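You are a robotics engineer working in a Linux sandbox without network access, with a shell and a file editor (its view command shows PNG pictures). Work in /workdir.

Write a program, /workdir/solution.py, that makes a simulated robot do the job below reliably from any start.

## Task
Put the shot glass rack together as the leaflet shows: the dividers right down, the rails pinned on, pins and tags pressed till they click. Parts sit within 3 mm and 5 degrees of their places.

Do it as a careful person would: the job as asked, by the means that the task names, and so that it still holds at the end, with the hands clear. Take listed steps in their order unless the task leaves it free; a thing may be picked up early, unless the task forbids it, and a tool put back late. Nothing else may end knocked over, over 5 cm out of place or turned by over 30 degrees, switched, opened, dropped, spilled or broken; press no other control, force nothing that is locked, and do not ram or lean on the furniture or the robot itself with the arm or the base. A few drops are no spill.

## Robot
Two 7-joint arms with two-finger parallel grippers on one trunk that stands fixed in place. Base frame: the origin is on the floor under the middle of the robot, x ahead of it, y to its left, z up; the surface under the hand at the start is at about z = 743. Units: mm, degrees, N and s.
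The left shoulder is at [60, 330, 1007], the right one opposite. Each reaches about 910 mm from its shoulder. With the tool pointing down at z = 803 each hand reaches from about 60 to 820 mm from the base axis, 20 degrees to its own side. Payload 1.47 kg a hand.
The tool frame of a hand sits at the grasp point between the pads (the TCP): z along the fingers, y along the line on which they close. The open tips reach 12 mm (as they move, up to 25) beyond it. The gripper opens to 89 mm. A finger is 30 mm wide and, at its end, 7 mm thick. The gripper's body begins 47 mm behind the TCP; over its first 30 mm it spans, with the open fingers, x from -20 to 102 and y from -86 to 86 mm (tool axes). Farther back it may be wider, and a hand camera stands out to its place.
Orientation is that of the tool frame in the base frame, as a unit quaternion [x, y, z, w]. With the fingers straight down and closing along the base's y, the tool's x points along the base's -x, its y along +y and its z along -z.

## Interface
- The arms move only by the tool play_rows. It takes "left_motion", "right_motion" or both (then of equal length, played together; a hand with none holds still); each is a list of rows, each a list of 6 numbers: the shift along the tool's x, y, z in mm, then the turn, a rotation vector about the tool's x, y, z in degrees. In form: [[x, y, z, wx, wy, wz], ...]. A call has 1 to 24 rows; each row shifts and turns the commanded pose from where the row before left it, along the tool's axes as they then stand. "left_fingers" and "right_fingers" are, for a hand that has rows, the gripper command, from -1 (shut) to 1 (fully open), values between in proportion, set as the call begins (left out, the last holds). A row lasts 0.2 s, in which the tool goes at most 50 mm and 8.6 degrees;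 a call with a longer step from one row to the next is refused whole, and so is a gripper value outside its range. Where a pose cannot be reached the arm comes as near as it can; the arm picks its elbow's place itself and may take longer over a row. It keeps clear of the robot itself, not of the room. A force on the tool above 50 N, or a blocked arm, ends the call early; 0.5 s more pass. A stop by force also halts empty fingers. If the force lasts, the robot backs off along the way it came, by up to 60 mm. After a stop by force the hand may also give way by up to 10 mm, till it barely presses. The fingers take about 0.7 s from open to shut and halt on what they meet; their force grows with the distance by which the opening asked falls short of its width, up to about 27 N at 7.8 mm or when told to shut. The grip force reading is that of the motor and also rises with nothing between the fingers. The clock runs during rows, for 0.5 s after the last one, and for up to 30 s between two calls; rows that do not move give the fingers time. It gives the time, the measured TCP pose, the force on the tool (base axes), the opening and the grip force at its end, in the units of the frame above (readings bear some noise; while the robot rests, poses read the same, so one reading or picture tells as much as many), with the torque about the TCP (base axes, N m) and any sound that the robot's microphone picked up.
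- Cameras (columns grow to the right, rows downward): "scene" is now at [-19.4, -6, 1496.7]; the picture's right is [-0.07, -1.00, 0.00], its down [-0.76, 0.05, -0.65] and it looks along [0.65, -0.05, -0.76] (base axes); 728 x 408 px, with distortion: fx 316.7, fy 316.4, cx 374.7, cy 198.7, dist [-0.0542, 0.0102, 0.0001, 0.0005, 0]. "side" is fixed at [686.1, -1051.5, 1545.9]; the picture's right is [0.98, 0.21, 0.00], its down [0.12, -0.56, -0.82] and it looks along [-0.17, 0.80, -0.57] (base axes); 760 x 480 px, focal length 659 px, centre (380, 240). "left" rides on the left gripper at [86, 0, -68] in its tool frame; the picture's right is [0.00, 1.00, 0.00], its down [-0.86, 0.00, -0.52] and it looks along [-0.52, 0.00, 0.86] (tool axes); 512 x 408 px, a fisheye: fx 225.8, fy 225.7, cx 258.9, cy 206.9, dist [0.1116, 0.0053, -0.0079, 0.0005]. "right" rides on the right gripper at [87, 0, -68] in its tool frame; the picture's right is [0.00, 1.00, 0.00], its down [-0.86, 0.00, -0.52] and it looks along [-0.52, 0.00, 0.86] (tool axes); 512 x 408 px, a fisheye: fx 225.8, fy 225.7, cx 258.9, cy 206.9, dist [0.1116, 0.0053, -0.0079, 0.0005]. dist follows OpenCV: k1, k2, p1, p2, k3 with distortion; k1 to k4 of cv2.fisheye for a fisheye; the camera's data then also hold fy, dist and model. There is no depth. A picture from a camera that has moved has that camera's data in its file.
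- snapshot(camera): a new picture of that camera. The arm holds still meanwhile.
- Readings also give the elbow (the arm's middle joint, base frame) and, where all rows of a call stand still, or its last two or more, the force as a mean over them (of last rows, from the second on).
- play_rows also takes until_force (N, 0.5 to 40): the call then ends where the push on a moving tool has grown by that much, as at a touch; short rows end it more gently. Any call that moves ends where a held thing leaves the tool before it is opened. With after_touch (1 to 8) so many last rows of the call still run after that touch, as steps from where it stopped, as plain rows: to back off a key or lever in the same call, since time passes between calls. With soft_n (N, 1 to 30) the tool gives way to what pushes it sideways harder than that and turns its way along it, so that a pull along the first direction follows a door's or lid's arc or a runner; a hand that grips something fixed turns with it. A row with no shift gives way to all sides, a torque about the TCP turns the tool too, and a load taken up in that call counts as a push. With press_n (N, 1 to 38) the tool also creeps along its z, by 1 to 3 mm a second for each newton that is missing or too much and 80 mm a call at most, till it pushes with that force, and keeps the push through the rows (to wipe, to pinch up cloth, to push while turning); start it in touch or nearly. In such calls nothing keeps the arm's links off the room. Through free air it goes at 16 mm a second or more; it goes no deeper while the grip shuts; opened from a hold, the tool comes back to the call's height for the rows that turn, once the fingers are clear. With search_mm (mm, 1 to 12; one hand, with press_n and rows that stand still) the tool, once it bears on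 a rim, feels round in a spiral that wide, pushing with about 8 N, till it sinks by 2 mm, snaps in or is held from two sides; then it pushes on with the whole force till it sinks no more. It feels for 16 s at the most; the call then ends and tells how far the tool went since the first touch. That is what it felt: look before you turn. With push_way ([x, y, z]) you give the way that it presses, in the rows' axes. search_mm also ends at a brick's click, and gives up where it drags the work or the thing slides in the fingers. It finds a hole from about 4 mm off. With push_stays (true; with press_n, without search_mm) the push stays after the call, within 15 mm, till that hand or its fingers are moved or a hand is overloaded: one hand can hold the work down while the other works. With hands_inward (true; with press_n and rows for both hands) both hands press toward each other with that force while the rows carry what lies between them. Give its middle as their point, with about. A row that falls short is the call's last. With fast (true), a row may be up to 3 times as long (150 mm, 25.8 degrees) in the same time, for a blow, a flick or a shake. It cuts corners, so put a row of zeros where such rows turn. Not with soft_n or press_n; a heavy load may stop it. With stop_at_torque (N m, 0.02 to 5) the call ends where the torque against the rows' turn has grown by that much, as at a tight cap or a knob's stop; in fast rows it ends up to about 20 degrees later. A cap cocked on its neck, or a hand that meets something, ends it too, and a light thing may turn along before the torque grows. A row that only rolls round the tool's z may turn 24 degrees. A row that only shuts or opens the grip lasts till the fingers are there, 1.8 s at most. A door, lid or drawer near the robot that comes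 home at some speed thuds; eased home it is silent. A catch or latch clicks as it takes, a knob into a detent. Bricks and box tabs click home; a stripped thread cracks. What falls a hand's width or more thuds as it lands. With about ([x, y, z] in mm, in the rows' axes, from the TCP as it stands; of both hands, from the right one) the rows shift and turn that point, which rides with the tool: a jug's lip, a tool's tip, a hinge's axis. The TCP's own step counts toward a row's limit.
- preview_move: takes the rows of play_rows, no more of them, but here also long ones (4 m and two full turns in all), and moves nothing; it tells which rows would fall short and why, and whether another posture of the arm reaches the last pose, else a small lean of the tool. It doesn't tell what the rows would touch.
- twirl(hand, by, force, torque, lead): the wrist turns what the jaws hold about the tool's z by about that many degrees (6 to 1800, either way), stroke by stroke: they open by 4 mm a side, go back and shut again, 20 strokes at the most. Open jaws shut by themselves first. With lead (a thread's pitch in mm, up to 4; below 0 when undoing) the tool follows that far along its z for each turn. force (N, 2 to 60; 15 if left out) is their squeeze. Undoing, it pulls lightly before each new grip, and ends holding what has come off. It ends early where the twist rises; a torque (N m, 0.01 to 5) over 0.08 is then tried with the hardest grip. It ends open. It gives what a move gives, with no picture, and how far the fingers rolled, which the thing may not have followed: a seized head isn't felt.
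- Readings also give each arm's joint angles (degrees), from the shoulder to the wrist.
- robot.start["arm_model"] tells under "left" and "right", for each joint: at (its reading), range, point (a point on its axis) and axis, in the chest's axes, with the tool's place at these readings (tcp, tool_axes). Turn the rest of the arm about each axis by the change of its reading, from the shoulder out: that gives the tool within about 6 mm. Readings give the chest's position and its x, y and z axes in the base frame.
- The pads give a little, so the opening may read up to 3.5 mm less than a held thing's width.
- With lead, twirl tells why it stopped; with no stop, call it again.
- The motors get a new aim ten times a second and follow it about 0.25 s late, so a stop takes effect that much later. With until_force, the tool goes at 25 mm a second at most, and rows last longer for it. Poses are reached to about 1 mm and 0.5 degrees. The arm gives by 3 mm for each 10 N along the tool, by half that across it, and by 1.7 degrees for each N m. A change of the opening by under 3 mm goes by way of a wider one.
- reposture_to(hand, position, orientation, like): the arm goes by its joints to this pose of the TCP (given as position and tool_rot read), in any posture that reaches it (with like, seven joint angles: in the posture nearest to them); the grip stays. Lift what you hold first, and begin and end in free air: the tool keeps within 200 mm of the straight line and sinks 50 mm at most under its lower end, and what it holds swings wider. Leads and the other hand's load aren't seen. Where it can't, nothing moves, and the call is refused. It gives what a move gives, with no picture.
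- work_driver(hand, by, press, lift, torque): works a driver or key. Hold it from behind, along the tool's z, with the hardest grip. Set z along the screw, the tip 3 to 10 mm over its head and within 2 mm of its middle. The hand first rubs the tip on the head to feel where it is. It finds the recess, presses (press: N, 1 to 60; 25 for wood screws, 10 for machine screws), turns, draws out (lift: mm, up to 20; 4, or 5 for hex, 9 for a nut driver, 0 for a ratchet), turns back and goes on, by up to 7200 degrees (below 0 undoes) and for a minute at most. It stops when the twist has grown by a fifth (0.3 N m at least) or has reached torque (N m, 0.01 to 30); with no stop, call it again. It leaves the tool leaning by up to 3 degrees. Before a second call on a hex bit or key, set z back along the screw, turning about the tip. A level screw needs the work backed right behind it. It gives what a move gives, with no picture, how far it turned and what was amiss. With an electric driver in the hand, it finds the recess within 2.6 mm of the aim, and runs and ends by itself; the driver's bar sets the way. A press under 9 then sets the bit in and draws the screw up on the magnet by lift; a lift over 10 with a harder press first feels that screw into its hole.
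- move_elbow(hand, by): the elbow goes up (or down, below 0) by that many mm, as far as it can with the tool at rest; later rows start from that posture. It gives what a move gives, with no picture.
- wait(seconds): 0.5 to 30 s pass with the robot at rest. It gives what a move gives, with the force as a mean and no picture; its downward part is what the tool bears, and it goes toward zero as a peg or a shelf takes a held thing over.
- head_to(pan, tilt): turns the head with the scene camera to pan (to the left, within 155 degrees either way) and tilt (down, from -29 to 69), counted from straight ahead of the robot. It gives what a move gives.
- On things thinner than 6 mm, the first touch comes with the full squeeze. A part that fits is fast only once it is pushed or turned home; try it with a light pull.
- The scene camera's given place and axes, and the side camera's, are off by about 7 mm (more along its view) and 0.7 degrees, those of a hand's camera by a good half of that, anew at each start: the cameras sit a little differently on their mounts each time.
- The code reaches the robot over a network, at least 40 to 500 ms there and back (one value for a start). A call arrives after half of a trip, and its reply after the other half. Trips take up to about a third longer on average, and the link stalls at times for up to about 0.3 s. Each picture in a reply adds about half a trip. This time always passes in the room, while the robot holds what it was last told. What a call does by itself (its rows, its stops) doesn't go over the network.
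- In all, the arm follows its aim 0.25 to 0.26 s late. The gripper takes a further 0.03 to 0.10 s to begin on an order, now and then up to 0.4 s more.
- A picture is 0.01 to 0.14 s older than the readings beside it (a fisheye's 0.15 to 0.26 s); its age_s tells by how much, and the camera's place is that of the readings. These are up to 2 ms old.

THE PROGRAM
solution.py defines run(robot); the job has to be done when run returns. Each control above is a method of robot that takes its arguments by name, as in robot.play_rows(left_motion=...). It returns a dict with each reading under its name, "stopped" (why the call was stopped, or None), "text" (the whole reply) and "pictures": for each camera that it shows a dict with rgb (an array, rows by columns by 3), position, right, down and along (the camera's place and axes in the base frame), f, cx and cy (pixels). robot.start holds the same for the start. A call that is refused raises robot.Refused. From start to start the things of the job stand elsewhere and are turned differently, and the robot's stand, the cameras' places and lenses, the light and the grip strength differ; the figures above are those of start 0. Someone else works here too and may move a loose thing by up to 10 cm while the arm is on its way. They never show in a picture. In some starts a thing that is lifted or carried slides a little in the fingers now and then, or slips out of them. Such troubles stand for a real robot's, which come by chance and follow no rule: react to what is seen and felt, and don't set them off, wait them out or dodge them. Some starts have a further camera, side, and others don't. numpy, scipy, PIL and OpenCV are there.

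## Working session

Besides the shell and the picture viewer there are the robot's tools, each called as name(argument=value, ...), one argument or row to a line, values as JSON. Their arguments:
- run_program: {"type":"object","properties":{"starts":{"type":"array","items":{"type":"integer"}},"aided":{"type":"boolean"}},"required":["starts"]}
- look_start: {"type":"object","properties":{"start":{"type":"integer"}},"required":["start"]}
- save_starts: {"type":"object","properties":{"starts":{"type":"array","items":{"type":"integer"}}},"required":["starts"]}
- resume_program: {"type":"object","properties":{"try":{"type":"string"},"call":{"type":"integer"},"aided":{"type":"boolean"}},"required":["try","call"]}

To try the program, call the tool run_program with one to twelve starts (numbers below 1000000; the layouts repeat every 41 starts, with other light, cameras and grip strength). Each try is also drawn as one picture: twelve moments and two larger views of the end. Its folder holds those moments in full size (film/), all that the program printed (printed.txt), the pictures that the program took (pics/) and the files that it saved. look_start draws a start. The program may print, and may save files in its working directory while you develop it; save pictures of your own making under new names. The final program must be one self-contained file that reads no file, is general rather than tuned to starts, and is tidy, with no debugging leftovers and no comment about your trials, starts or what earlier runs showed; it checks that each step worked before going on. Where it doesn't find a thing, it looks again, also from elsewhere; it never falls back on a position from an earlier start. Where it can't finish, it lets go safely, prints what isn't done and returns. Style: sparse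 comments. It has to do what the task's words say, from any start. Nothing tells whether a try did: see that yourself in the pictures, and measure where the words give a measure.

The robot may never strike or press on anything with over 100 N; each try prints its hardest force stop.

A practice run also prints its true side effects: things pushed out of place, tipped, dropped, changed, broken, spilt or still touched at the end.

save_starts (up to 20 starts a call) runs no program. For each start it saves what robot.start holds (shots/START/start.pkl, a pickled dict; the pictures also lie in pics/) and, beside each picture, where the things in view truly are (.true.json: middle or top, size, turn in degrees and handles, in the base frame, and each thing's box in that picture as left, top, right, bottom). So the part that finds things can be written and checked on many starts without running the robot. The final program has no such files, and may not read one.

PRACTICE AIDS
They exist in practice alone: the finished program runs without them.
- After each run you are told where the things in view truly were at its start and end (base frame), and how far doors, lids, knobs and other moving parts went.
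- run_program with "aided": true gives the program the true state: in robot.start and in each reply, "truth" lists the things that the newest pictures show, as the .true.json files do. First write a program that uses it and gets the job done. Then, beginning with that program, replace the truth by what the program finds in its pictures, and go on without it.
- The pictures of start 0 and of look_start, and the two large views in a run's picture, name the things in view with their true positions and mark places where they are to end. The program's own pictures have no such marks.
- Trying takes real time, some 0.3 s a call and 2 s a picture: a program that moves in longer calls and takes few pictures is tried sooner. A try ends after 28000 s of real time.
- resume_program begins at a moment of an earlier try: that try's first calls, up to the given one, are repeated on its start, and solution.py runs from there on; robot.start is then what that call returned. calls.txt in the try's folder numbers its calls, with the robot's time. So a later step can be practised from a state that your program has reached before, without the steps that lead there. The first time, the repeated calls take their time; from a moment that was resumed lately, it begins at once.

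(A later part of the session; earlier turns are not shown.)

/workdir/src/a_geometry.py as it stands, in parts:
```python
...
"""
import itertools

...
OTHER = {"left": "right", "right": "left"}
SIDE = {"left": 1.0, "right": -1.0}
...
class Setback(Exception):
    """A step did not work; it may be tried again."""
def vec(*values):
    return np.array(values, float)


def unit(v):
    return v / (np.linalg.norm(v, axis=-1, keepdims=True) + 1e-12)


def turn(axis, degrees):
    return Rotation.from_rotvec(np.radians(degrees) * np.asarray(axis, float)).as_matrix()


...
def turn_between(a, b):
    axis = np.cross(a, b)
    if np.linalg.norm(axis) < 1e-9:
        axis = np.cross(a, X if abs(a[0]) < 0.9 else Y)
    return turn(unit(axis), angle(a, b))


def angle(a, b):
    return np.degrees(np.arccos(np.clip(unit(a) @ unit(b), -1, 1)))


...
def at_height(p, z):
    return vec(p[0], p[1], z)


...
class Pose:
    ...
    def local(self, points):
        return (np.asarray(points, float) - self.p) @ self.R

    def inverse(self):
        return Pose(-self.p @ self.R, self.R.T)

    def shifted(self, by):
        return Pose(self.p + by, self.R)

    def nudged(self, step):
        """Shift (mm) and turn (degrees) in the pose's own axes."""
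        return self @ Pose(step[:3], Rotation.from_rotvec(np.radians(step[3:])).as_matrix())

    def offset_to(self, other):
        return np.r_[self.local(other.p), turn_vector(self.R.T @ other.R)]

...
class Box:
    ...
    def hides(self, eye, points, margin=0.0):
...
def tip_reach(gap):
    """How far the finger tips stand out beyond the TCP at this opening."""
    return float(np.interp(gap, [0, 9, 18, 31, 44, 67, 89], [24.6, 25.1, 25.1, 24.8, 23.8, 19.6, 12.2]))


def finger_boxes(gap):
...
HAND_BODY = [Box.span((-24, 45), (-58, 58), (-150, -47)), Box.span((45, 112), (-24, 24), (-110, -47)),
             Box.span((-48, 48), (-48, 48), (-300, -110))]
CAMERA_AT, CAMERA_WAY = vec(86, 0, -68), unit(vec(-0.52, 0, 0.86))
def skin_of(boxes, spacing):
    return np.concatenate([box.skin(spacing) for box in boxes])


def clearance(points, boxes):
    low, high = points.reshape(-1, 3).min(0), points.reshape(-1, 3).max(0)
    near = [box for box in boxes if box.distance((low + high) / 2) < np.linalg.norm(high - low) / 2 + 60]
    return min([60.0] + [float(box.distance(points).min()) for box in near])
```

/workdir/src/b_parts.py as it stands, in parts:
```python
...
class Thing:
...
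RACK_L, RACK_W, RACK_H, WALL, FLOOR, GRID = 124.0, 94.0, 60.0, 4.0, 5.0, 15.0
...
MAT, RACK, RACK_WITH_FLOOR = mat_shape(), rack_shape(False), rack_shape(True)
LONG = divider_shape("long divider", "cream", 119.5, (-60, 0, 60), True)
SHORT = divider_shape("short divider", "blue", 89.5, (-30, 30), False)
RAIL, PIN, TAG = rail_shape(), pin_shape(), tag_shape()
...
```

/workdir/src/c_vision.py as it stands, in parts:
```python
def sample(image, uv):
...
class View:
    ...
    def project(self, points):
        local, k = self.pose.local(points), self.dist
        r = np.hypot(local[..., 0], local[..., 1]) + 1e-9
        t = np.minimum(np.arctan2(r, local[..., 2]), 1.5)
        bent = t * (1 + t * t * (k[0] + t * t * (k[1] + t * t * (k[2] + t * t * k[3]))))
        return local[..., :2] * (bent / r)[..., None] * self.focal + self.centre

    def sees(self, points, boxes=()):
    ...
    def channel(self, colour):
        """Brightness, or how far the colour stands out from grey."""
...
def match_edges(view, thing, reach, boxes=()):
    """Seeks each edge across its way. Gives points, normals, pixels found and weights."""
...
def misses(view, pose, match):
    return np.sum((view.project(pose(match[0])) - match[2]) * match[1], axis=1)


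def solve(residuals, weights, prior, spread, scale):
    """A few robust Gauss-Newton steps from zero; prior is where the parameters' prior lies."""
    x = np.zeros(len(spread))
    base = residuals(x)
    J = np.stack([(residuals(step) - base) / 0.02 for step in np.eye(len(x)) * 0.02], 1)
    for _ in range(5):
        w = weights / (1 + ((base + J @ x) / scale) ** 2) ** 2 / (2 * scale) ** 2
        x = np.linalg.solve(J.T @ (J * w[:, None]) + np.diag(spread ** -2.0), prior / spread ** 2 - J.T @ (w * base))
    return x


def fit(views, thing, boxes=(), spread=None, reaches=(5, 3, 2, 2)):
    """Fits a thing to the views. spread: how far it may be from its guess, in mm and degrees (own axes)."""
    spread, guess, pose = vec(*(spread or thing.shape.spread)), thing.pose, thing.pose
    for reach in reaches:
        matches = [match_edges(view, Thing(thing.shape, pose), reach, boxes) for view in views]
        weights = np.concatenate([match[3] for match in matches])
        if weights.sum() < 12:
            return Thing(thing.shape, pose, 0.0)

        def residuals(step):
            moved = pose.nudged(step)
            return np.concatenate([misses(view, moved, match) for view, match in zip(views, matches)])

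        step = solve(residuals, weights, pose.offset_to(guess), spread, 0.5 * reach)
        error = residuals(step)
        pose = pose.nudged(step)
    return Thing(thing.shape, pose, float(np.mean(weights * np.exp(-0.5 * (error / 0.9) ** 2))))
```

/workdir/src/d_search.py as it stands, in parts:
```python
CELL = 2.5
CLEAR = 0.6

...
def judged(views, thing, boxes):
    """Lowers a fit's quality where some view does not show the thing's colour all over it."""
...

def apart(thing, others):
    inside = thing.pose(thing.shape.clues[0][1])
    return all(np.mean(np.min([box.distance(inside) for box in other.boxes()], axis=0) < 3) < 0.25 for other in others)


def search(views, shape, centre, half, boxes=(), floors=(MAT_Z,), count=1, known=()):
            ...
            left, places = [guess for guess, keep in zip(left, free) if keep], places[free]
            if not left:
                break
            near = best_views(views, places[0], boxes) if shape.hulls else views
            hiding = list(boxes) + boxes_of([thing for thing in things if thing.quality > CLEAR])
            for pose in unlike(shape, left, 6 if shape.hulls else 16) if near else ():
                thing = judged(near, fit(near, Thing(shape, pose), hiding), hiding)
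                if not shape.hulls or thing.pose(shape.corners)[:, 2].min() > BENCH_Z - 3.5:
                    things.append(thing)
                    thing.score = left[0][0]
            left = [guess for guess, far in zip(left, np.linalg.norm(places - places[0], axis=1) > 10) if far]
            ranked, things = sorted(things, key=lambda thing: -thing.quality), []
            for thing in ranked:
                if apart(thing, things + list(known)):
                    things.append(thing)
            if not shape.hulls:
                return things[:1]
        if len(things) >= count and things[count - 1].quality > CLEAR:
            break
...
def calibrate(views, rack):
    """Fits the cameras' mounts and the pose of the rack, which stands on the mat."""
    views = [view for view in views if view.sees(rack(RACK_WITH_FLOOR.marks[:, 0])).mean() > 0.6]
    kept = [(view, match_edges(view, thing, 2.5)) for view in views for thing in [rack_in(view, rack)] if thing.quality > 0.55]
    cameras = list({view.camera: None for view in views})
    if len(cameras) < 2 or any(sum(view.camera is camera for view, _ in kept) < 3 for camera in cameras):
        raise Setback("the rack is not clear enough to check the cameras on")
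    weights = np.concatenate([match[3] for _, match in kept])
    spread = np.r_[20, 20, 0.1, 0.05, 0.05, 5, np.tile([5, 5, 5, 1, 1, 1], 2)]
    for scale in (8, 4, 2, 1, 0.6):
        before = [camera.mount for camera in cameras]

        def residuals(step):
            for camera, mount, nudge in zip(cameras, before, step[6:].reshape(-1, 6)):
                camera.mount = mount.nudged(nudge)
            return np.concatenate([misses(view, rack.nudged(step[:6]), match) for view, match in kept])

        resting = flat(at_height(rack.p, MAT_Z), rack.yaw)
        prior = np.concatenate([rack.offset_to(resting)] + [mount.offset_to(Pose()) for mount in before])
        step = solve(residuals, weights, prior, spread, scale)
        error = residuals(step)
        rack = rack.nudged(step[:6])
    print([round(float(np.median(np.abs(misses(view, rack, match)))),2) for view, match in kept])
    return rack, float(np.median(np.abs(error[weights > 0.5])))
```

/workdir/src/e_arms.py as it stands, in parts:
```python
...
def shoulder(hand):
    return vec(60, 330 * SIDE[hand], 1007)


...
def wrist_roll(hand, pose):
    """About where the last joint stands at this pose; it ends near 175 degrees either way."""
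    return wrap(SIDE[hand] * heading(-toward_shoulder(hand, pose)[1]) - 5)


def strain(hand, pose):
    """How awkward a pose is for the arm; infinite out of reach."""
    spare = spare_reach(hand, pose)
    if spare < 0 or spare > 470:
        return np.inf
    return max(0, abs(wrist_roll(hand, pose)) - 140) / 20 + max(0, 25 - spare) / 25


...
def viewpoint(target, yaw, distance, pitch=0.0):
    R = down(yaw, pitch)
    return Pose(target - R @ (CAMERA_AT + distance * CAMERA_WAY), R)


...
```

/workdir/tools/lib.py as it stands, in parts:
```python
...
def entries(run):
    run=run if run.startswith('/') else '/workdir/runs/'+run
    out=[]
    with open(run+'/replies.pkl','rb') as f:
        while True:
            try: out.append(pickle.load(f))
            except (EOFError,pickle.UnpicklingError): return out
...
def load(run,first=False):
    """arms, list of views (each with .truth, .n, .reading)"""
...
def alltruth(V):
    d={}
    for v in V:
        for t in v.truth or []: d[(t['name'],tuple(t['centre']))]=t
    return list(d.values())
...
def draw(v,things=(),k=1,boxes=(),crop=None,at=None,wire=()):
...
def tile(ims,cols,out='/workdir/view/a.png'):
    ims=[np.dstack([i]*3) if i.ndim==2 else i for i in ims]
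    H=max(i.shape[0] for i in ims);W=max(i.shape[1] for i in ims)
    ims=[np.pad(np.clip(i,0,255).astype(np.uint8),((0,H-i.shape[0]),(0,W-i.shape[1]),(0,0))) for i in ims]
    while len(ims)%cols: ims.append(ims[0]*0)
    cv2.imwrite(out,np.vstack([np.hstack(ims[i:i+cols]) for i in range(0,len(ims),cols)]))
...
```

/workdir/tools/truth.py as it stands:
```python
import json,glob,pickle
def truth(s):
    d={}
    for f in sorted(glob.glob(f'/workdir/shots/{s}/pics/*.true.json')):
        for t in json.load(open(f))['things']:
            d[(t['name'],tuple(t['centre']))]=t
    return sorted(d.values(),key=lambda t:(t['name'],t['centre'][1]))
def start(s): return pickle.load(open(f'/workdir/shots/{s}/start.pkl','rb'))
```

```bash
cd /workdir && python3 - <<'E'
import sys; sys.path.insert(0,'tools')
from truth import *
for s in range(41):
    T=truth(s)
    f=lambda t:'%d,%d,%d y%d t%d'%(*t['centre'],t['yaw'],t['tilt'])
    print(s,'L',' ; '.join(f(t) for t in T if t['name']=='long divider'),'| S',' ; '.join('%d,%d'%tuple(t['centre'][:2]) for t in T if t['name']=='short divider'),'| RAIL',' ; '.join(f(t) for t in T if t['name']=='top rail'))
E
```

```text
0 L 619,195,770 y0 t0 ; 619,231,770 y0 t0 | S 619,267 ; 619,303 ; 619,339 | RAIL 623,-176,749 y7 t0 ; 621,-120,749 y-1 t0
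1 L 619,295,770 y0 t0 ; 619,331,770 y0 t0 | S 619,367 ; 619,403 ; 619,439 | RAIL 628,-121,749 y-4 t0 ; 626,-60,749 y-2 t0
2 L 619,295,770 y0 t0 ; 619,331,770 y0 t0 | S 619,367 ; 619,403 ; 619,439 | RAIL 617,-103,749 y-2 t0 ; 614,-45,749 y-3 t0
3 L 611,141,744 y-9 t90 ; 619,231,770 y0 t0 | S 619,267 ; 619,303 ; 619,339 | RAIL 627,-221,749 y4 t0 ; 617,-162,749 y-3 t0
4 L 619,95,770 y0 t0 ; 619,131,770 y0 t0 | S 664,167 ; 619,203 ; 619,239 | RAIL 620,-323,749 y-1 t0 ; 620,-255,749 y-3 t0
5 L 669,245,770 y0 t0 ; 669,281,770 y0 t0 | S 679,317 ; 669,353 ; 669,389 | RAIL 669,-157,749 y0 t0 ; 681,-116,749 y-1 t0
6 L 636,180,770 y0 t0 ; 619,231,770 y0 t0 | S 619,267 ; 619,303 ; 619,339 | RAIL 619,-207,749 y0 t0 ; 631,-163,749 y1 t0
7 L 619,295,770 y0 t0 ; 619,331,770 y0 t0 | S 619,367 ; 662,402 ; 619,439 | RAIL 621,-125,749 y-1 t0 ; 619,-55,749 y0 t0
8 L 619,195,770 y0 t0 ; 619,231,770 y0 t0 | S 619,267 ; 619,303 ; 619,339 | RAIL 619,-207,749 y0 t0 ; 619,-155,749 y0 t0
9 L 619,195,770 y0 t0 ; 619,231,770 y0 t0 | S 619,267 ; 619,303 ; 619,339 | RAIL 613,-231,749 y-4 t0 ; 624,-154,749 y-1 t0
10 L 609,186,770 y9 t0 ; 619,231,770 y0 t0 | S 619,267 ; 619,303 ; 619,339 | RAIL 609,-215,749 y1 t0 ; 610,-157,749 y-1 t0
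11 L 608,62,767 y-3 t29 ; 619,131,770 y0 t0 | S 619,167 ; 619,203 ; 630,239 | RAIL 609,-304,749 y0 t0 ; 615,-256,749 y-5 t0
12 L 619,295,770 y0 t0 ; 619,331,770 y0 t0 | S 619,367 ; 603,403 ; 619,439 | RAIL 606,-66,749 y0 t0 ; 630,-5,749 y4 t0
13 L 669,145,770 y0 t0 ; 669,181,770 y0 t0 | S 669,217 ; 668,253 ; 661,289 | RAIL 684,-245,749 y-1 t0 ; 681,-195,749 y3 t0
14 L 619,295,770 y0 t0 ; 610,332,770 y0 t0 | S 619,367 ; 619,403 ; 619,439 | RAIL 623,-86,749 y-3 t0 ; 621,-27,749 y2 t0
15 L 669,145,770 y0 t0 ; 669,181,770 y0 t0 | S 669,217 ; 669,253 ; 669,289 | RAIL 672,-284,749 y-4 t0 ; 682,-213,749 y1 t0
16 L 619,195,770 y0 t0 ; 619,231,770 y0 t0 | S 619,267 ; 619,303 ; 619,339 | RAIL 619,-207,749 y0 t0 ; 620,-169,749 y1 t0
17 L 669,95,770 y0 t0 ; 669,131,770 y0 t0 | S 669,167 ; 669,203 ; 669,239 | RAIL 676,-306,749 y-3 t0 ; 662,-232,749 y-3 t0
18 L 669,295,770 y0 t0 ; 669,331,770 y0 t0 | S 669,367 ; 669,403 ; 669,439 | RAIL 665,-82,749 y-1 t0 ; 654,-39,749 y-2 t0
19 L 649,223,770 y0 t0 ; 669,281,770 y0 t0 | S 669,317 ; 669,353 ; 669,389 | RAIL 669,-157,749 y0 t0 ; 658,-105,749 y4 t0
20 L 628,245,770 y0 t0 ; 619,281,770 y0 t0 | S 619,317 ; 619,353 ; 619,389 | RAIL 619,-157,749 y0 t0 ; 632,-112,749 y0 t0
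21 L 669,245,770 y0 t0 ; 669,281,770 y0 t0 | S 669,317 ; 669,353 ; 669,389 | RAIL 669,-157,749 y0 t0 ; 673,-108,749 y7 t0
22 L 619,195,770 y0 t0 ; 619,231,770 y0 t0 | S 619,267 ; 619,303 ; 619,339 | RAIL 617,-214,749 y-1 t0 ; 611,-119,749 y164 t0
23 L 619,295,770 y0 t0 ; 619,331,770 y0 t0 | S 619,367 ; 619,403 ; 619,439 | RAIL 606,-89,749 y0 t0 ; 624,-37,749 y-8 t0
24 L 618,179,770 y0 t0 ; 619,231,770 y0 t0 | S 619,267 ; 619,303 ; 619,339 | RAIL 607,-185,749 y4 t0 ; 530,-105,749 y14 t0
25 L 708,169,770 y0 t0 ; 711,231,770 y0 t0 | S 719,267 ; 719,303 ; 719,339 | RAIL 731,-205,749 y5 t0 ; 728,-150,749 y1 t0
26 L 619,195,770 y0 t0 ; 619,231,770 y0 t0 | S 619,267 ; 619,303 ; 619,339 | RAIL 619,-207,749 y0 t0 ; 631,-149,749 y4 t0
27 L 625,169,770 y-2 t0 ; 619,231,770 y0 t0 | S 619,267 ; 619,303 ; 619,339 | RAIL 630,-232,749 y0 t0 ; 610,-163,749 y1 t0
28 L 618,142,770 y-7 t0 ; 619,231,770 y0 t0 | S 619,267 ; 619,303 ; 619,339 | RAIL 613,-214,749 y8 t0 ; 607,-151,749 y-2 t0
29 L 619,195,770 y0 t0 ; 607,231,770 y0 t0 | S 619,267 ; 619,303 ; 619,339 | RAIL 623,-218,749 y1 t0 ; 613,-156,749 y5 t0
30 L 652,165,770 y0 t0 ; 669,231,770 y0 t0 | S 652,268 ; 669,303 ; 669,339 | RAIL 669,-207,749 y0 t0 ; 661,-166,749 y-1 t0
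31 L 629,276,770 y2 t0 ; 619,331,770 y0 t0 | S 619,367 ; 619,403 ; 619,439 | RAIL 635,-124,749 y1 t0 ; 612,-58,749 y-4 t0
32 L 677,178,770 y2 t0 ; 669,231,770 y0 t0 | S 669,267 ; 669,303 ; 669,339 | RAIL 658,-203,749 y10 t0 ; 660,-144,749 y1 t0
33 L 669,95,770 y0 t0 ; 669,131,770 y0 t0 | S 669,167 ; 669,203 ; 669,239 | RAIL 669,-307,749 y0 t0 ; 661,-258,749 y2 t0
34 L 601,171,770 y-2 t0 ; 619,231,770 y0 t0 | S 619,267 ; 619,303 ; 619,339 | RAIL 604,-220,749 y0 t0 ; 627,-165,749 y3 t0
35 L 619,195,770 y0 t0 ; 619,231,770 y0 t0 | S 619,267 ; 619,303 ; 619,339 | RAIL 627,-185,749 y0 t0 ; 605,-110,749 y-4 t0
36 L 667,217,770 y-7 t0 ; 669,281,770 y0 t0 | S 669,317 ; 669,353 ; 669,389 | RAIL 669,-157,749 y0 t0 ; 668,-101,749 y4 t0
37 L 635,220,770 y0 t0 ; 619,281,770 y0 t0 | S 619,317 ; 619,353 ; 619,389 | RAIL 626,-179,749 y1 t0 ; 605,-108,749 y0 t0
38 L 619,145,770 y0 t0 ; 627,181,770 y0 t0 | S 619,217 ; 619,253 ; 619,289 | RAIL 617,-277,749 y2 t0 ; 611,-200,749 y-6 t0
39 L 604,162,770 y7 t0 ; 619,231,770 y0 t0 | S 619,267 ; 619,303 ; 619,339 | RAIL 608,-196,749 y0 t0 ; 607,-149,749 y4 t0
40 L 619,195,770 y0 t0 ; 619,231,770 y0 t0 | S 619,267 ; 619,303 ; 619,339 | RAIL 607,-205,749 y-1 t0 ; 624,-163,749 y2 t0
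```

```bash
cd /workdir && ls runs/007_start0 runs/007_start0/film runs/006_start0 | head -80; ls view | head -50; ls runs/008_start3; cat runs/008_start3/debug.txt | head -40
```

```text
runs/006_start0:
calls.txt
film
film.png
log.pkl
pics
printed.txt
solution.py

runs/007_start0:
calls.txt
film
film.png
log.pkl
pics
printed.txt
solution.py

runs/007_start0/film:
00_0s.png
01_24s.png
02_53s.png
03_77s.png
04_103s.png
05_134s.png
06_162s.png
07_201s.png
08_251s.png
09_301s.png
10_367s.png
11_440s.png
a.png
b.png
calls.txt
film
film.png
pics
printed.txt
replies.pkl
solution.pycat: runs/008_start3/debug.txt: No such file or directory
```

View /workdir/runs/007_start0/film.png

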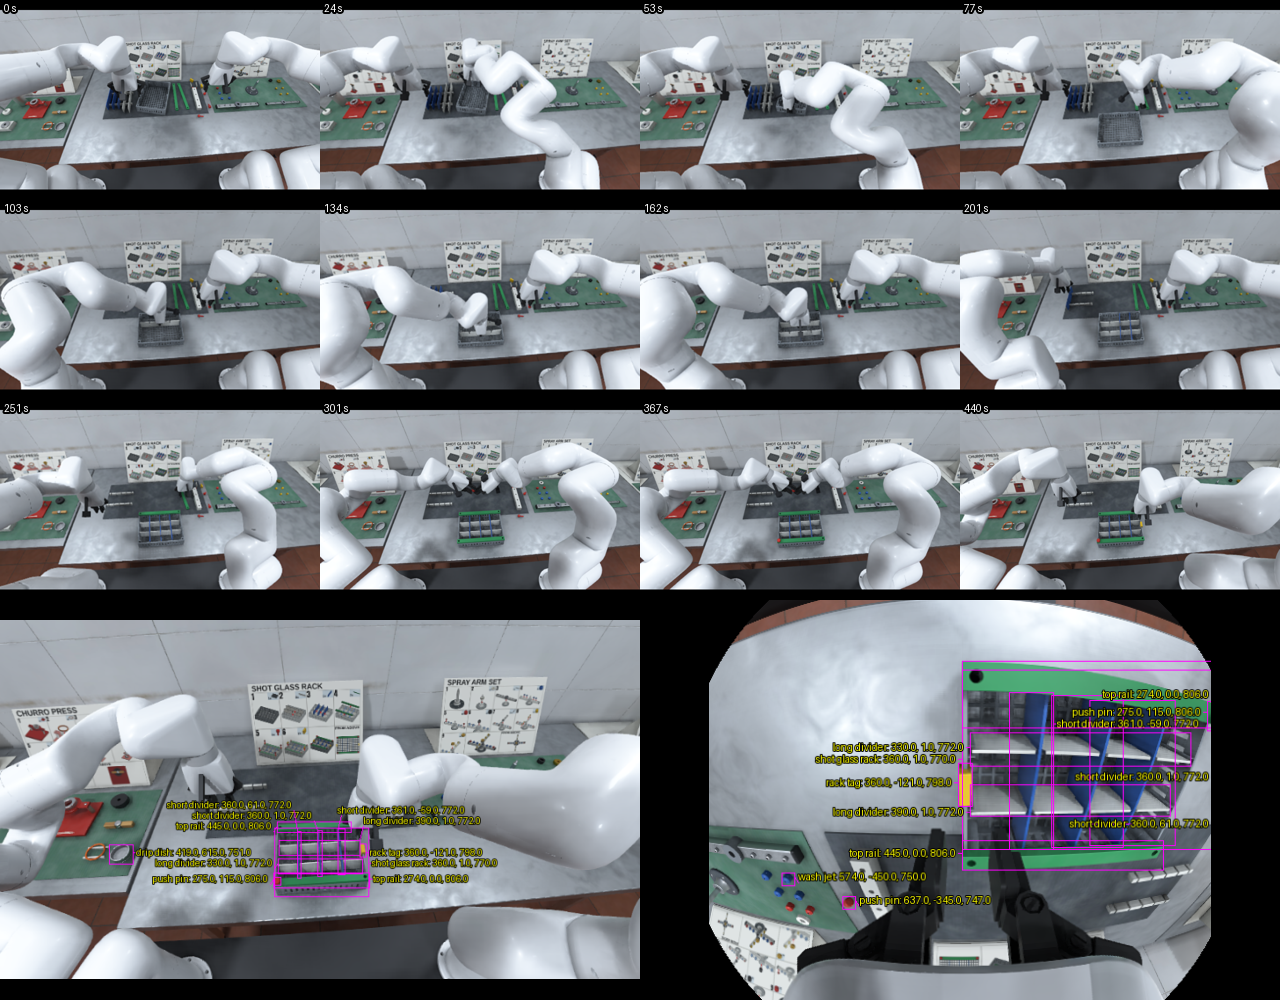

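```bash
cd /workdir && cat runs/007_start0/solution.py | tail -90; ls runs/007_start0/pics | wc -l
```

```text
        return np.array(s.last[h+'_position'],float),Rot.from_quat(s.last[h+'_tool_rot']).as_matrix()
    def rows(s,h,p,R,step=45,ang=8):
        p0,R0=s.pose(h); p=np.array(p,float)
        rv=Rot.from_matrix(R0.T@R).as_rotvec()
        n=int(max(1,np.ceil(np.linalg.norm(p-p0)/step),np.ceil(np.degrees(np.linalg.norm(rv))/ang)))
        out=[]
        for i in range(n):
            Ri=R0@Rot.from_rotvec(rv*i/n).as_matrix()
            out.append([*map(float,Ri.T@(p-p0)/n),*map(float,np.degrees(rv)/n)])
        return out
    def show(s,h,t=''):
        l=s.last; print(' ',t,l['clock'],l[h+'_position'],'F',l[h+'_ft_force'],'gap',l[h+'_finger_gap'],l[h+'_gripper_force'],(l['stopped'] or '')[:70],{k:v for k,v in l.items() if not k.startswith(('left','right','chest','head','stopped')) and k not in('text','clock','truth','pictures','arm_model')} or '')
    def play(s,h,rows,t=None,**k):
        s.last=s.r.play_rows(**{h+'_motion':rows},**k)
        if t is not None: s.show(h,t)
    def grip(s,h,gap,t=None): s.play(h,Z*4,t,**{h+'_fingers':max(-1,min(1,gap/44.5-1))})
    def go(s,h,p,R,step=45,tol=None,t=None,**k):
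        for it in range(5):
            rows=s.rows(h,p,R,step)+Z*2
            while rows:
                s.play(h,rows[:24],**k); rows=rows[24:]
                if s.last['stopped']: break
            q,Q=s.pose(h); e=q-p; er=np.degrees(Rot.from_matrix(Q@R.T).as_rotvec())
            if s.last['stopped'] or tol is None or (np.abs(e).max()<tol and np.abs(er).max()<0.3): break
        if t is not None or tol or np.abs(e).max()>6 or np.abs(er).max()>2 or s.last['stopped']: s.show(h,'%s go %s it%d err %s %s'%(t,h,it,np.round(e,1),np.round(er,1)))
    def snap(s,cam,tag=''):
        r=s.r.snapshot(camera=cam)
        s.log.append(dict(tag=tag,cam=cam,pic=r['pictures'][cam],state={k:v for k,v in s.last.items() if k!='pictures'},truth=r.get('truth')))
        return r
    def truth(s,name,cam='side'):
        T=[t for t in s.snap(cam)['truth'] if t['name']==name]
        print('   TRUTH',name,[(t['centre'],t['yaw'],t['tilt']) for t in T]); return T
    def save(s):
        pickle.dump(s.log,open('log.pkl','wb'))
def run(robot):
    b=B(robot); h='right'; L='left'
    try:
        b.play(L,Z,'start')
        c=V(362,-2,0)
        for y,off,yaw in [(339,V(0,60,0),0)]:
            b.go(L,V(619,y,860),down(0),tol=1); b.grip(L,20)
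            b.go(L,V(619,y,802),down(0),step=20); b.grip(L,0,'shut')
            b.go(L,V(619,y,880),down(0),step=20)
            b.go(L,c+off+[0,0,870],down(yaw),tol=0.8)
            b.play(L,[[0,0,5,0,0,0]]*16,'insert',until_force=12)
            b.grip(L,20); p,R=b.pose(L); b.go(L,p+[0,0,80],R); b.truth('short divider',L)
        c=V(*b.truth('shot glass rack',L)[0]['centre']); c[2]=0
        b.go(L,V(400,300,950),down(0))
        for p,yaw,off in [(V(621,-120,0),-1,V(84.5,0,0)),(V(623,-176,0),7,V(-84.5,0,0))]:
            b.go(h,p+[0,0,830],down(yaw),tol=1); b.grip(h,34)
            b.go(h,p+[0,0,772],down(yaw),step=20); b.grip(h,0,'shut')
            b.go(h,p+[0,0,860],down(yaw),step=20)
            b.go(h,c+off+[0,0,840],down(-90),tol=0.8)
            b.play(h,[[0,0,2,0,0,0]]*16,'place',until_force=4)
            b.grip(h,34); p,R=b.pose(h); b.go(h,p+[0,0,80],R); T=b.truth('top rail',h)
        rails=sorted([V(*t['centre']) for t in T],key=lambda p:p[0])
        for (p,yaw,tilt),hole in [((V(520,-343,747),-179,77),rails[0]+[0,115,0]),((V(441,-264,749),-282,90),rails[1]+[0,-115,0])]:
            b.go(h,V(500,-300,860),down(-150)); b.grip(h,22)
            d=down(yaw)[:,0]; g=p+d*12; g[2]=766.5
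            b.go(h,V(500,-300,860),down(-200))
            b.go(h,g+[0,0,30],down(yaw),tol=0.8); b.snap(h,'pin')
            b.go(h,g,down(yaw),step=10); b.grip(h,0,'shut'); p0,R0=b.pose(h)
            ax=-V(np.sin(np.radians(tilt)),0,np.cos(np.radians(tilt)))
            top=R0.T@(p-p0)+ax*18.5; top[1]=0
            b.go(h,g+[0,0,80],down(yaw),step=20); b.snap(h,'pinheld')
            b.go(h,V(560,-100,900),down(-270))
            b.go(h,V(560,0,880),down(-270,45),tol=1,t='giver')
            p1,R1=b.pose(h); T1=p1+R1@top; a=R1@V(-1,0,0)
            RL=down(0,0,-45); print(RL[:,2],a)
            b.go(L,T1+a*70,RL,tol=1,t='recv'); b.grip(L,32); b.snap(L,'pass'); b.snap(h,'pass'); b.snap('side')
            b.go(L,T1+a*15.5,RL,step=10,tol=1,t='recv in'); b.snap(L,'pass'); b.snap(h,'pass'); b.snap('side'); b.snap('scene')
            b.grip(L,0,'recv shut'); b.show(h); b.grip(h,24,'giver open'); b.show(L)
            b.go(L,T1+a*80,RL,step=20); b.snap(L,'pinheld2'); b.snap(h,'pinheld2')
            b.go(h,V(560,-200,900),down(-270)); 
            b.go(L,hole+[0,0,90],down(0)); b.truth('push pin',L); print(b.pose(L)[0])
            b.go(L,hole+[0,0,6+25+27.5+4],down(0),tol=0.7); b.snap(L,'over')
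            for i in range(9):
                b.play(L,[[0,0,2,0,0,0]]*2+Z,'push')
            b.play(L,[[0,0,1,0,0,0]]*12,'press',until_force=30); print(b.last['text'][-300:])
            b.grip(L,34); p,R=b.pose(L); b.go(L,p+[0,0,80],R); b.truth('push pin',L)
            b.go(L,V(450,250,950),down(0))
        b.go(h,V(600,-300,900),down(-150)); b.go(h,V(702,-332,820),down(2),tol=1); b.grip(h,24)
        b.go(h,V(702,-332,781),down(2),step=10); b.grip(h,0,'shut'); b.go(h,V(702,-332,860),down(2))
        c=V(*b.truth('shot glass rack')[0]['centre']); c[2]=0
        b.go(h,c+[0,-122,846],down(0),tol=0.7); b.snap(h,'tag')
        for i in range(8):
            b.play(h,[[0,0,1.5,0,0,0]]*2+Z,'push')
        b.play(h,[[0,0,1,0,0,0]]*12,'press',until_force=30)
        b.grip(h,24); p,R=b.pose(h); b.go(h,p+[0,0,80],R); b.truth('rack tag',h)
    finally: b.save()
70
```

```bash
cd /workdir && grep -E "push|press|insert|place" runs/007_start0/printed.txt | grep -v TRUTH | cut -c1-150 | head -42; python3 - <<'E'
import sys; sys.path.insert(0,'tools')
from truth import *
import collections
D=collections.defaultdict(list)
for s in range(41):
    T=truth(s)
    sd=sorted([t['centre'][1] for t in T if t['name']=='short divider'])
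    my=sd[-1]-319.5
    for t in T: D[t['name']].append((t['centre'][0],t['centre'][1]-my,t['foot_top_z'][1],t['size']))
for k,v in D.items(): print(k,len(v),'x',min(a[0] for a in v),max(a[0] for a in v),'y',min(a[1] for a in v),max(a[1] for a in v),'top',max(a[2] for a in v),v[0][3])
E
```

```text
  insert 217.6 [360.9, 59.0, 801.8] F [-0.4, 0.1, 0.8] gap 2.6 23.5 stopped in row 16 (left hand): the force on the tool changed by as muc 
  place 240.2 [445.6, -0.9, 829.8] F [-0.4, 0.0, -0.7] gap 18.7 26.8 stopped in row 8 (right hand): the force on the tool changed by as muc 
  place 265.6 [275.6, -1.0, 829.7] F [-0.5, 0.2, 1.1] gap 18.7 26.8 stopped in row 8 (right hand): the force on the tool changed by as muc 
  push 313.7 [272.1, 113.5, 864.5] F [1.3, 0.9, 1.0] gap 18.5 26.5  
  push 314.9 [272.3, 113.1, 864.3] F [-0.9, 0.9, 7.6] gap 18.5 26.8  
  push 316.1 [272.5, 112.2, 864.3] F [-1.1, 2.4, 14.3] gap 18.5 26.8  
  push 317.3 [275.2, 109.9, 863.0] F [-0.7, 0.9, 20.5] gap 18.9 27.0  
  push 318.4 [272.2, 113.0, 852.2] F [-0.1, 0.8, 6.7] gap 18.2 26.8  
  push 319.6 [273.0, 111.6, 851.9] F [-0.6, 3.0, 15.8] gap 18.2 26.7  
  push 320.8 [274.1, 110.6, 851.5] F [0.6, 3.3, 19.3] gap 18.2 27.0  
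  push 322.0 [273.4, 112.3, 843.3] F [3.2, 1.2, 10.2] gap 17.5 26.8  
  push 323.2 [273.9, 112.1, 839.4] F [1.2, 2.3, 13.3] gap 17.5 26.9  {'heard': 'snap'}
  press 326.5 [274.5, 112.5, 837.0] F [-2.4, 2.1, 1.9] gap 17.5 27.1 stopped in row 12 (left hand): the force on the tool changed by as muc 
  push 381.4 [450.4, -112.7, 872.9] F [-0.7, 1.1, 0.0] gap 17.9 26.6  
  push 382.6 [450.4, -113.0, 868.9] F [-1.1, 0.2, 0.0] gap 17.9 27.3  
  push 383.8 [449.9, -112.5, 865.0] F [0.2, -0.1, 1.5] gap 17.9 27.5  
  push 385.0 [449.9, -112.8, 864.9] F [-0.8, 1.7, 6.4] gap 17.9 26.5  
  push 386.1 [450.1, -113.3, 864.7] F [-1.0, 4.6, 11.5] gap 17.9 27.1  
  push 387.3 [450.4, -114.5, 864.4] F [-1.0, 2.9, 19.7] gap 17.9 26.4  
  push 388.5 [452.2, -114.7, 862.8] F [1.1, 3.2, 21.8] gap 17.9 26.8  
  push 389.7 [451.8, -114.2, 858.1] F [0.9, 3.4, 21.2] gap 17.7 27.2  
  push 390.9 [452.3, -114.3, 855.3] F [1.2, 2.0, 22.3] gap 17.7 26.9  
  press 393.8 [451.7, -115.5, 843.2] F [1.7, 2.9, 21.3] gap 17.1 27.0  
  push 425.3 [361.2, -122.3, 843.2] F [1.1, 0.5, 0.3] gap 10.0 27.4  
  push 426.5 [361.2, -123.1, 839.5] F [-0.2, 0.3, -0.2] gap 10.0 26.6  
  push 427.7 [361.0, -122.7, 837.0] F [0.3, -1.2, 0.4] gap 10.0 27.0  
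  push 428.9 [360.9, -122.6, 833.7] F [0.4, -0.3, -0.5] gap 10.0 27.1  
  push 430.1 [361.3, -122.8, 830.5] F [-0.1, -0.8, 0.2] gap 10.0 26.7  
  push 431.2 [361.0, -122.1, 827.2] F [-0.1, -1.2, -0.6] gap 10.0 27.3  {'heard': 'snap'}
  push 432.4 [361.2, -122.1, 827.1] F [-2.2, -3.4, 5.5] gap 10.0 27.0  
  push 433.6 [361.5, -121.8, 827.0] F [-3.7, -4.1, 13.0] gap 10.5 27.0  
  press 436.6 [362.7, -120.8, 823.6] F [-0.4, -0.4, 1.2] gap 9.8 26.8 stopped in row 12 (right hand): the force on the tool changed by as mu {'heard':
long divider 82 x 601.0 711.0 y 121.5 212.5 top 797.0 [239.0, 3.0, 54.0]
push pin 164 x 332.0 772.0 y -396.5 -142.5 top 783.0 [18.0, 18.0, 37.0]
rack tag 82 x 631.0 908.0 y -432.5 -226.5 top 775.0 [10.0, 30.0, 25.0]
short divider 123 x 603.0 719.0 y 247.5 319.5 top 798.0 [179.0, 3.0, 54.0]
shot glass rack 41 x 573.0 696.0 y -22.5 45.5 top 803.0 [248.0, 188.0, 60.0]
top rail 82 x 530.0 731.0 y -253.5 -124.5 top 755.0 [248.0, 19.0, 12.0]
wash jet 50 x 574.0 676.0 y -469.5 -469.5 top 758.0 [18.0, 18.0, 15.0]
wide wash arm 4 x 504.0 554.0 y -554.5 -554.5 top 769.0 [304.0, 44.0, 26.0]
barrel seal 8 x 429.0 529.0 y 680.5 680.5 top 755.0 [59.0, 59.0, 4.0]
drip dish 9 x 419.0 519.0 y 595.5 595.5 top 760.0 [58.0, 58.0, 17.0]
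```

```bash
cd /workdir && python3 - <<'E'
exec(open('tools/lib.py').read())
ims=[]
for s in ('22','7'):
    A,V=load('008_start'+s,True); T=[t for t in alltruth(V) if t['name']=='rack tag' and t['tilt']>45]; print(T)
    for v in V[12:16]: ims.append(draw(v,k=6,crop=130,at=T[0]['centre']))
tile(ims,4)
E=entries('008_start22')
for n,a,d in E:
    if 'left_position' in d and n=='play_rows' and abs(d['left_position'][1]-430)<3: print(d['left_position'],d['left_joint angles']); break
for n,a,d in E:
    if 'left_position' in d and n=='play_rows' and abs(d['right_position'][1]+430)<3: print(d['right_position'],d['right_joint angles']); break
print([d['text'] for n,a,d in E if n=='preview_move'][0])
E
```

```text
[{'name': 'rack tag', 'centre': [792.0, -207.0, 745.0], 'size': [10.0, 30.0, 25.0], 'yaw': 29.0, 'tilt': 90, 'foot_top_z': [740.0, 750.0]}]
[{'name': 'rack tag', 'centre': [768.0, -250.0, 745.0], 'size': [10.0, 30.0, 25.0], 'yaw': 85.0, 'tilt': 90, 'foot_top_z': [740.0, 750.0]}]
[397.3, 431.8, 977.1] [40.8, -37.1, -48.2, 136.4, -27.9, 72.4, -101.6]
[398.8, -429.1, 981.0] [42.5, -37.8, -48.6, 135.8, -28.8, 73.4, -100.4]
every row is in reach
```

View /workdir/view/a.png

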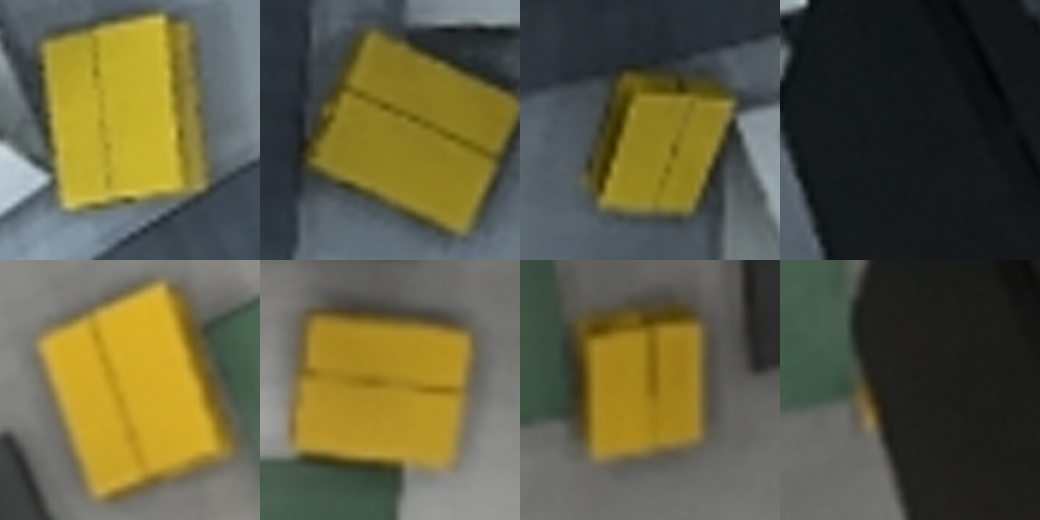

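```bash
cd /workdir && python3 - <<'E'
import re
p='src/c_vision.py'; s=open(p).read()
old=s[s.index('def fit(views'):]
new='''def fit(views, thing, boxes=(), spread=None, axes=None, reaches=(5, 3, 2, 2)):
    """Fits a thing to the views. spread: how far it may be from its guess, in mm and degrees, in these axes."""
    spread = vec(*(spread or thing.shape.spread))
    guess = frame = Pose(thing.pose.p, thing.pose.R if axes is None else axes)
    own = guess.inverse() @ thing.pose
    for reach in reaches:
        matches = [match_edges(view, Thing(thing.shape, frame @ own), reach, boxes) for view in views]
        weights = np.concatenate([np.zeros(0)] + [match[3] for match in matches])
        if weights.sum() < 12:
            return Thing(thing.shape, frame @ own, 0.0)

        def residuals(step):
            moved = frame.nudged(step) @ own
            return np.concatenate([misses(view, moved, match) for view, match in zip(views, matches)])

        step = solve(residuals, weights, frame.offset_to(guess), spread, 0.5 * reach)
        error = residuals(step)
        frame = frame.nudged(step)
    return Thing(thing.shape, frame @ own, float(np.mean(weights * np.exp(-0.5 * (error / 0.9) ** 2))))
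'''
open(p,'w').write(s.replace(old,new))

p='src/d_search.py'; s=open(p).read()
s=s.replace('''                    things.append(thing)
                    thing.score = left[0][0]
''','''                    things.append(right_way_round(near, thing, hiding))
''')
s=s.replace('''def apart(thing, others):''','''def right_way_round(views, thing, boxes):
    """A tag's outline is the same either way up; the seam under its cap tells them apart."""
    if thing.shape is not TAG:
        return thing
    heights, darker = np.arange(1.0, 4.1, 0.5), 0.0
    for view, side in itertools.product(views, (-1, 1)):
        points = thing.pose([[[[x, 5 * side, s * z] for x in range(-10, 11, 2)] for z in heights] for s in (1, -1)])
        facing = unit(thing.pose.local(view.pose.p))[1] * side
        if facing > 0.3 and view.sees(points, boxes).mean() > 0.9:
            upper, lower = np.log(sample(view.channel("light"), view.project(points))).mean(2)
            darker += np.ptp(upper) - np.ptp(lower)
    upright = thing.pose.R[2, 2]
    if darker + 0.06 * upright > 0:
        return thing
    return Thing(TAG, thing.pose @ Pose(R=turn(X, 180)), thing.quality)


def likeness(views, shape, poses, boxes):
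    """How well the views show the shape's clues at each of the poses."""
    scores = np.zeros(len(poses))
    for mask, points, weight in shape.clues:
        placed = np.array([pose(points[::1 + len(points) // 60]) for pose in poses])
        for view in views:
            seen = view.sees(placed, boxes)
            scores += weight * (sample(view.mask(mask), view.project(placed)) * seen).sum(1) / (seen.sum(1) + 3)
    return scores


def refit(views, thing, boxes, spread, axes):
    """Fits a thing that may have shifted farther than its edges can be followed."""
    best = judged(views, fit(views, thing, boxes, spread, axes), boxes)
    frame = Pose(thing.pose.p, axes)
    own, random = frame.inverse() @ thing.pose, np.random.default_rng(0)
    for scale in (1.5, 4):
        if best.quality > SURE:
            break
        steps = np.zeros((1, 6))
        for shrink in (1, 0.5, 0.25, 0.12):
            steps = np.r_[steps, steps[random.integers(len(steps), size=150)]
                          + random.normal(size=(150, 6)) * spread * scale * shrink]
            scores = likeness(views, thing.shape, [frame.nudged(step) @ own for step in steps], boxes)
            steps = steps[np.argsort(-scores)[:4]]
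        for step in steps:
            found = fit(views, Thing(thing.shape, frame.nudged(step) @ own), boxes, spread, axes)
            best = max(best, judged(views, found, boxes), key=lambda found: found.quality)
    return best


def apart(thing, others):''')
s=s.replace('CLEAR = 0.6','FAINT, CLEAR, SURE = 0.4, 0.6, 0.78')
s=s.replace('''    print([round(float(np.median(np.abs(misses(view, rack, match)))),2) for view, match in kept])
    return rack, float(np.median(np.abs(error[weights > 0.5])))
''','''    if max(np.median(np.abs(misses(view, rack, match))) for view, match in kept) > 0.9:
        raise Setback("the views of the rack do not agree")
    return rack
''').replace('''        error = residuals(step)
        rack = rack.nudged(step[:6])
''','''        residuals(step)
        rack = rack.nudged(step[:6])
''')
open(p,'w').write(s)
E
cat > src/f_plans.py <<'E'


FIT, PASS, MOVE = 0.0, 3.0, 7.0
BACK = 55.0


def tool_axes(ahead, closing):
    return np.array([np.cross(closing, ahead), closing, ahead], float).T


class Grip:
    """A way to hold a thing, in its own axes: where the tips go, the way the fingers point and close.

    It serves to FIT the thing, to PASS it to the other hand, or only to MOVE it to a better place.
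    The tips may stay higher by slack, and come down to air above the ground.
    """

    def __init__(self, use, tips, ahead, closing, width, cost=0.0, slack=2.0, air=1.2):
        self.use, self.tips, self.ahead, self.closing = use, vec(*tips), ahead, closing
        self.width, self.cost, self.slack, self.air = width, cost, slack, air


def plate_grips(on_top, across):
    return ([Grip(FIT, (x, 0, 7), -Z, Y, 3, x / 60) for x in on_top]
            + [Grip(PASS, (x, 0, -7), Z, Y, 3) for x in on_top]
            + [Grip(PASS, (x, 2, 0), Y, Z, 54, slack=0.8, air=-0.5) for x in across])


GRIPS = {
    LONG: plate_grips((0, 30, 60, 90), (-30, 30)),
    SHORT: plate_grips((0, 60), (0, -60, 60)),
    RAIL: [Grip(FIT, (x, 0, -2), -Z, Y, 19, x / 60) for x in (0, 45, 95)] + [Grip(PASS, (30, 4, 0), Y, Z, 12)],
    PIN: [Grip(FIT, (0, 0, 9), -Z, Y, 18), Grip(PASS, (0, 0, 0), Z, Y, 8, 1)]
    + [Grip(PASS, (6, 0, z), X, Y, 8, cost, 4.5) for z, cost in ((-13.5, 0), (-17, 0.7), (-21, 2.5))]
    + [Grip(MOVE, (6, 0, z), X, Y, 18, 0, 3.5) for z in (12, 22)]
    + [Grip(MOVE, (7, y, 0), X, Z, 37, 1, 4) for y in (-8, 0, 8)],
    TAG: [Grip(FIT, (0, 0, 1), -Z, Y, 10), Grip(FIT, (0, 0, 4), -Z, X, 30, 2), Grip(PASS, (0, 0, 0), Z, Y, 10),
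          Grip(PASS, (0, 4, -14), Y, X, 30, 0, 3), Grip(PASS, (5, 0, -14), X, Y, 10),
          Grip(MOVE, (0, 4, 0), Y, X, 30, 0, 3), Grip(MOVE, (0, 4, 0), Y, Z, 25, 0, 3)],
    RACK: [Grip(FIT, (RACK_L - WALL / 2, 0, 30), -Z, X, WALL)],
}


def symmetries(shape):
    turns = [turn(Z, by) for by in range(0, 360, 30 if shape is PIN else 180)]
    return [Pose(R=R) for R in turns + ([R @ turn(X, 180) for R in turns] if shape is RAIL else [])]


@functools.cache
def hand_skin(gap):
    boxes = finger_boxes(gap)
    return np.concatenate([skin_of(boxes[0::4] + boxes[1::4], 4.5), skin_of(boxes[2::4] + boxes[3::4], 11),
                           skin_of(HAND_BODY, 20)])


def tightness(room):
    return np.inf if room < -1.5 else 4 * np.exp(-room / 2.5)


class Hold:
    """A planned grasp: the thing as it will lie in the fingers, and the tool's pose and opening."""

    def __init__(self, hand, thing, load, use, width, pose, cost):
        self.hand, self.thing, self.load, self.use = hand, thing, load, use
        self.width, self.pose, self.cost, self.gap = width, pose, cost, None


def grasp_poses(pose, grip, ground):
    """Tool poses for the grip on a thing at this pose, with what they cost."""
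    closing, ahead = pose.R @ grip.closing, pose.R @ grip.ahead
    plumb = unit(closing * closing[2] - Z)
    ways = [turn(closing, lean) @ plumb for lean in (0, -15, 15, -30, 30, -45, 45)]
    for way in ways + [ahead] * int(angle(ahead, plumb) > 3):
        off, lean = angle(way, ahead), angle(way, -Z)
        if off > 47 or lean > 50:
            continue
        R, tips = tool_axes(way, closing), pose(grip.tips)
        corners = vec(*itertools.product((-15, 15), (-grip.width / 2 - 9, grip.width / 2 + 9), [0])) @ R.T
        short = ground(tips + corners) + grip.air - (tips + corners)[:, 2].min()
        if short > 0 and abs(R[2, 0]) > 0.2 and grip.use == MOVE:
            tips = tips + R[:, 0] * np.clip(short / R[2, 0], -9, 9)
            short = ground(tips + corners) + grip.air - (tips + corners)[:, 2].min()
        if short < grip.slack:
            tool = Pose(tips + max(short, 0) * Z - tip_reach(grip.width) * way, R)
            yield from ((tool @ Pose(R=turn(Z, by)), off / 25 + lean / 30 + max(short, 0) / 5) for by in (0, 180))


def holds_on(thing, hands, ground):
    """All grasps of a lying thing that these hands reach. Small things may be left to swivel into the jaws."""
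    shape, pose = thing.shape, thing.pose
    if shape is PIN and abs(pose.R[2, 2]) < 0.999:
        across = unit(np.cross(Z, pose.R[:, 2]))
        pose = Pose(pose.p, tool_axes(pose.R[:, 2], across))
    for swivel in (0, -22, 22) if shape is TAG else (0,):
        swivelled = Thing(shape, Pose(pose.p, turn(Z, swivel) @ pose.R))
        for grip, same in itertools.product(GRIPS[shape], symmetries(shape)):
            use = MOVE if swivel else grip.use
            for (tool, cost), hand in itertools.product(grasp_poses(swivelled.pose @ same, grip, ground), hands):
                cost += use + grip.cost + abs(swivel) / 10 + strain(hand, tool)
                if np.isfinite(cost):
                    yield Hold(hand, thing, swivelled.moved(tool.inverse()), use, grip.width, tool, cost)


def open_for(hold, boxes):
    """Chooses the opening; gives the cost of the hand's tightness among the boxes."""
    if hold.thing.shape is PIN and clearance(hand_skin(hold.width), hold.load.boxes()) < -1.2:
        return np.inf
    near = [box for box in boxes if box.distance(hold.pose.p) < 260]
    options = []
    for spare, cost in ((16, 0), (10, 0.5), (5, 2)):
        points = hand_skin(hold.width + spare)
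        room = min(clearance(hold.pose(points - back * Z), near) for back in (0, 25))
        own = clearance(hold.pose(points), hold.thing.boxes()[:hold.thing.shape is not RACK])
        options.append((cost + tightness(room) + (own < 1) * 3, hold.width + spare))
        if options[-1][0] < 1:
            break
    cost, hold.gap = min(options)
    return cost


def seats(hand, load, place, gap, boxes):
    """Costs and tool poses that bring the load to this place, the best first."""
    found = []
    for same in symmetries(load.shape):
        tool = place @ same @ load.pose.inverse()
        if tool.R[2, 2] < -0.65:
            cost = strain(hand, tool) + strain(hand, tool.shifted(80 * Z)) + abs(wrist_roll(hand, tool)) / 300
            if np.isfinite(cost):
                found.append((cost + tightness(clearance(tool(hand_skin(gap)), boxes)) / 2, same))
    return sorted([seat for seat in found if np.isfinite(seat[0])], key=lambda seat: seat[0])


def takings(load, gap):
    """Grasps to fit it with, for the other hand, of a load in a tool frame: cost, width and tool pose."""
    giver = finger_boxes(gap) + HAND_BODY
    for grip, same, by in itertools.product(GRIPS[load.shape], symmetries(load.shape), (0, 180)):
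        if grip.use == FIT and not (load.shape is PIN and by):
            tips = grip.tips + (load.shape is TAG) * vec(0, 0, 4 - grip.tips[2])
            taker = load.pose @ same @ Pose(tips - tip_reach(grip.width) * grip.ahead,
                                            tool_axes(grip.ahead, grip.closing) @ turn(Z, by))
            points = hand_skin(grip.width + 14)
            room = min(clearance(taker(points), giver), clearance(taker(points[points[:, 2] < -25]), giver) - 8)
            if room > 1:
                yield grip.cost + tightness(room), grip.width, taker


def meetings(hand, load, gap, place, boxes):
    """Where to pass a load on: cost, the giver's pose, the taker's grip width and its pose in the giver's frame."""
    found = []
    points = np.r_[skin_of(load.boxes() + HAND_BODY, 40)]
    for cost, width, taker in takings(load, gap):
        facing = turn_between(unit(Z - taker.R[:, 2]), -SIDE[hand] * Y)
        middle = facing @ (Z + taker.R[:, 2])
        plumb = np.degrees(np.arctan2(middle[0], -middle[2]))
        for spin, yaw in itertools.product(range(-180, 180, 30), (0, -25, 25)):
            R = turn(Z, yaw) @ turn(Y, plumb + spin) @ facing
            giver = Pose(place - R @ load.pose.p, R)
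            leans = angle(R[:, 2], -Z), angle(R @ taker.R[:, 2], -Z)
            if max(leans) < 100:
                found.append((cost + sum(leans) / 60 + abs(yaw) / 50 + strain(hand, giver)
                              + strain(OTHER[hand], giver @ taker), giver, width, taker))
    for cost, giver, width, taker in sorted(found, key=lambda meeting: meeting[0]):
        if np.isfinite(cost) and min(clearance(giver(points), boxes),
                                     clearance((giver @ taker)(skin_of(HAND_BODY, 40)), boxes)) > 20:
            yield cost, giver, width, taker


def arm_line(hand, tool):
    return np.linspace(shoulder(hand), tool(vec(0, 0, -270)), 12)


def vantages(hand, now, points, hiding, other):
    """Poses, the best first, from which the hand sees the points from another side than the other hand."""
    found, target = [], points.mean(0)
    seen_from = unit(at_height(other(CAMERA_AT) - target, 0))
    poses = [viewpoint(target, yaw, distance, pitch) for yaw in range(0, 360, 20)
             for distance, pitch in ((205, 25), (245, 22), (290, 15))]
    for pose in [now] + poses:
        eye = pose(CAMERA_AT)
        arms_apart = np.linalg.norm(arm_line(hand, pose)[:, None] - arm_line(OTHER[hand], other), axis=-1).min()
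        cost = (strain(hand, pose) + 3 * abs(unit(at_height(eye - target, 0)) @ seen_from) ** 2
                + np.linalg.norm(eye - target) / 60 + max(0, 260 - arms_apart) / 25 + 0.7 * (pose is not now)
                + max(0, angle(target - eye, pose.R @ CAMERA_WAY) - 12) / 8
                + 5 * np.mean(np.any([box.hides(eye, points, -0.3) for box in hiding], axis=0)))
        if np.isfinite(cost):
            found.append((cost, pose))
    return [pose for _, pose in sorted(found, key=lambda vantage: vantage[0])]
E
sed -i 's/^import itertools/import functools\nimport itertools/' src/a_geometry.py
```

```text
(no output)
```

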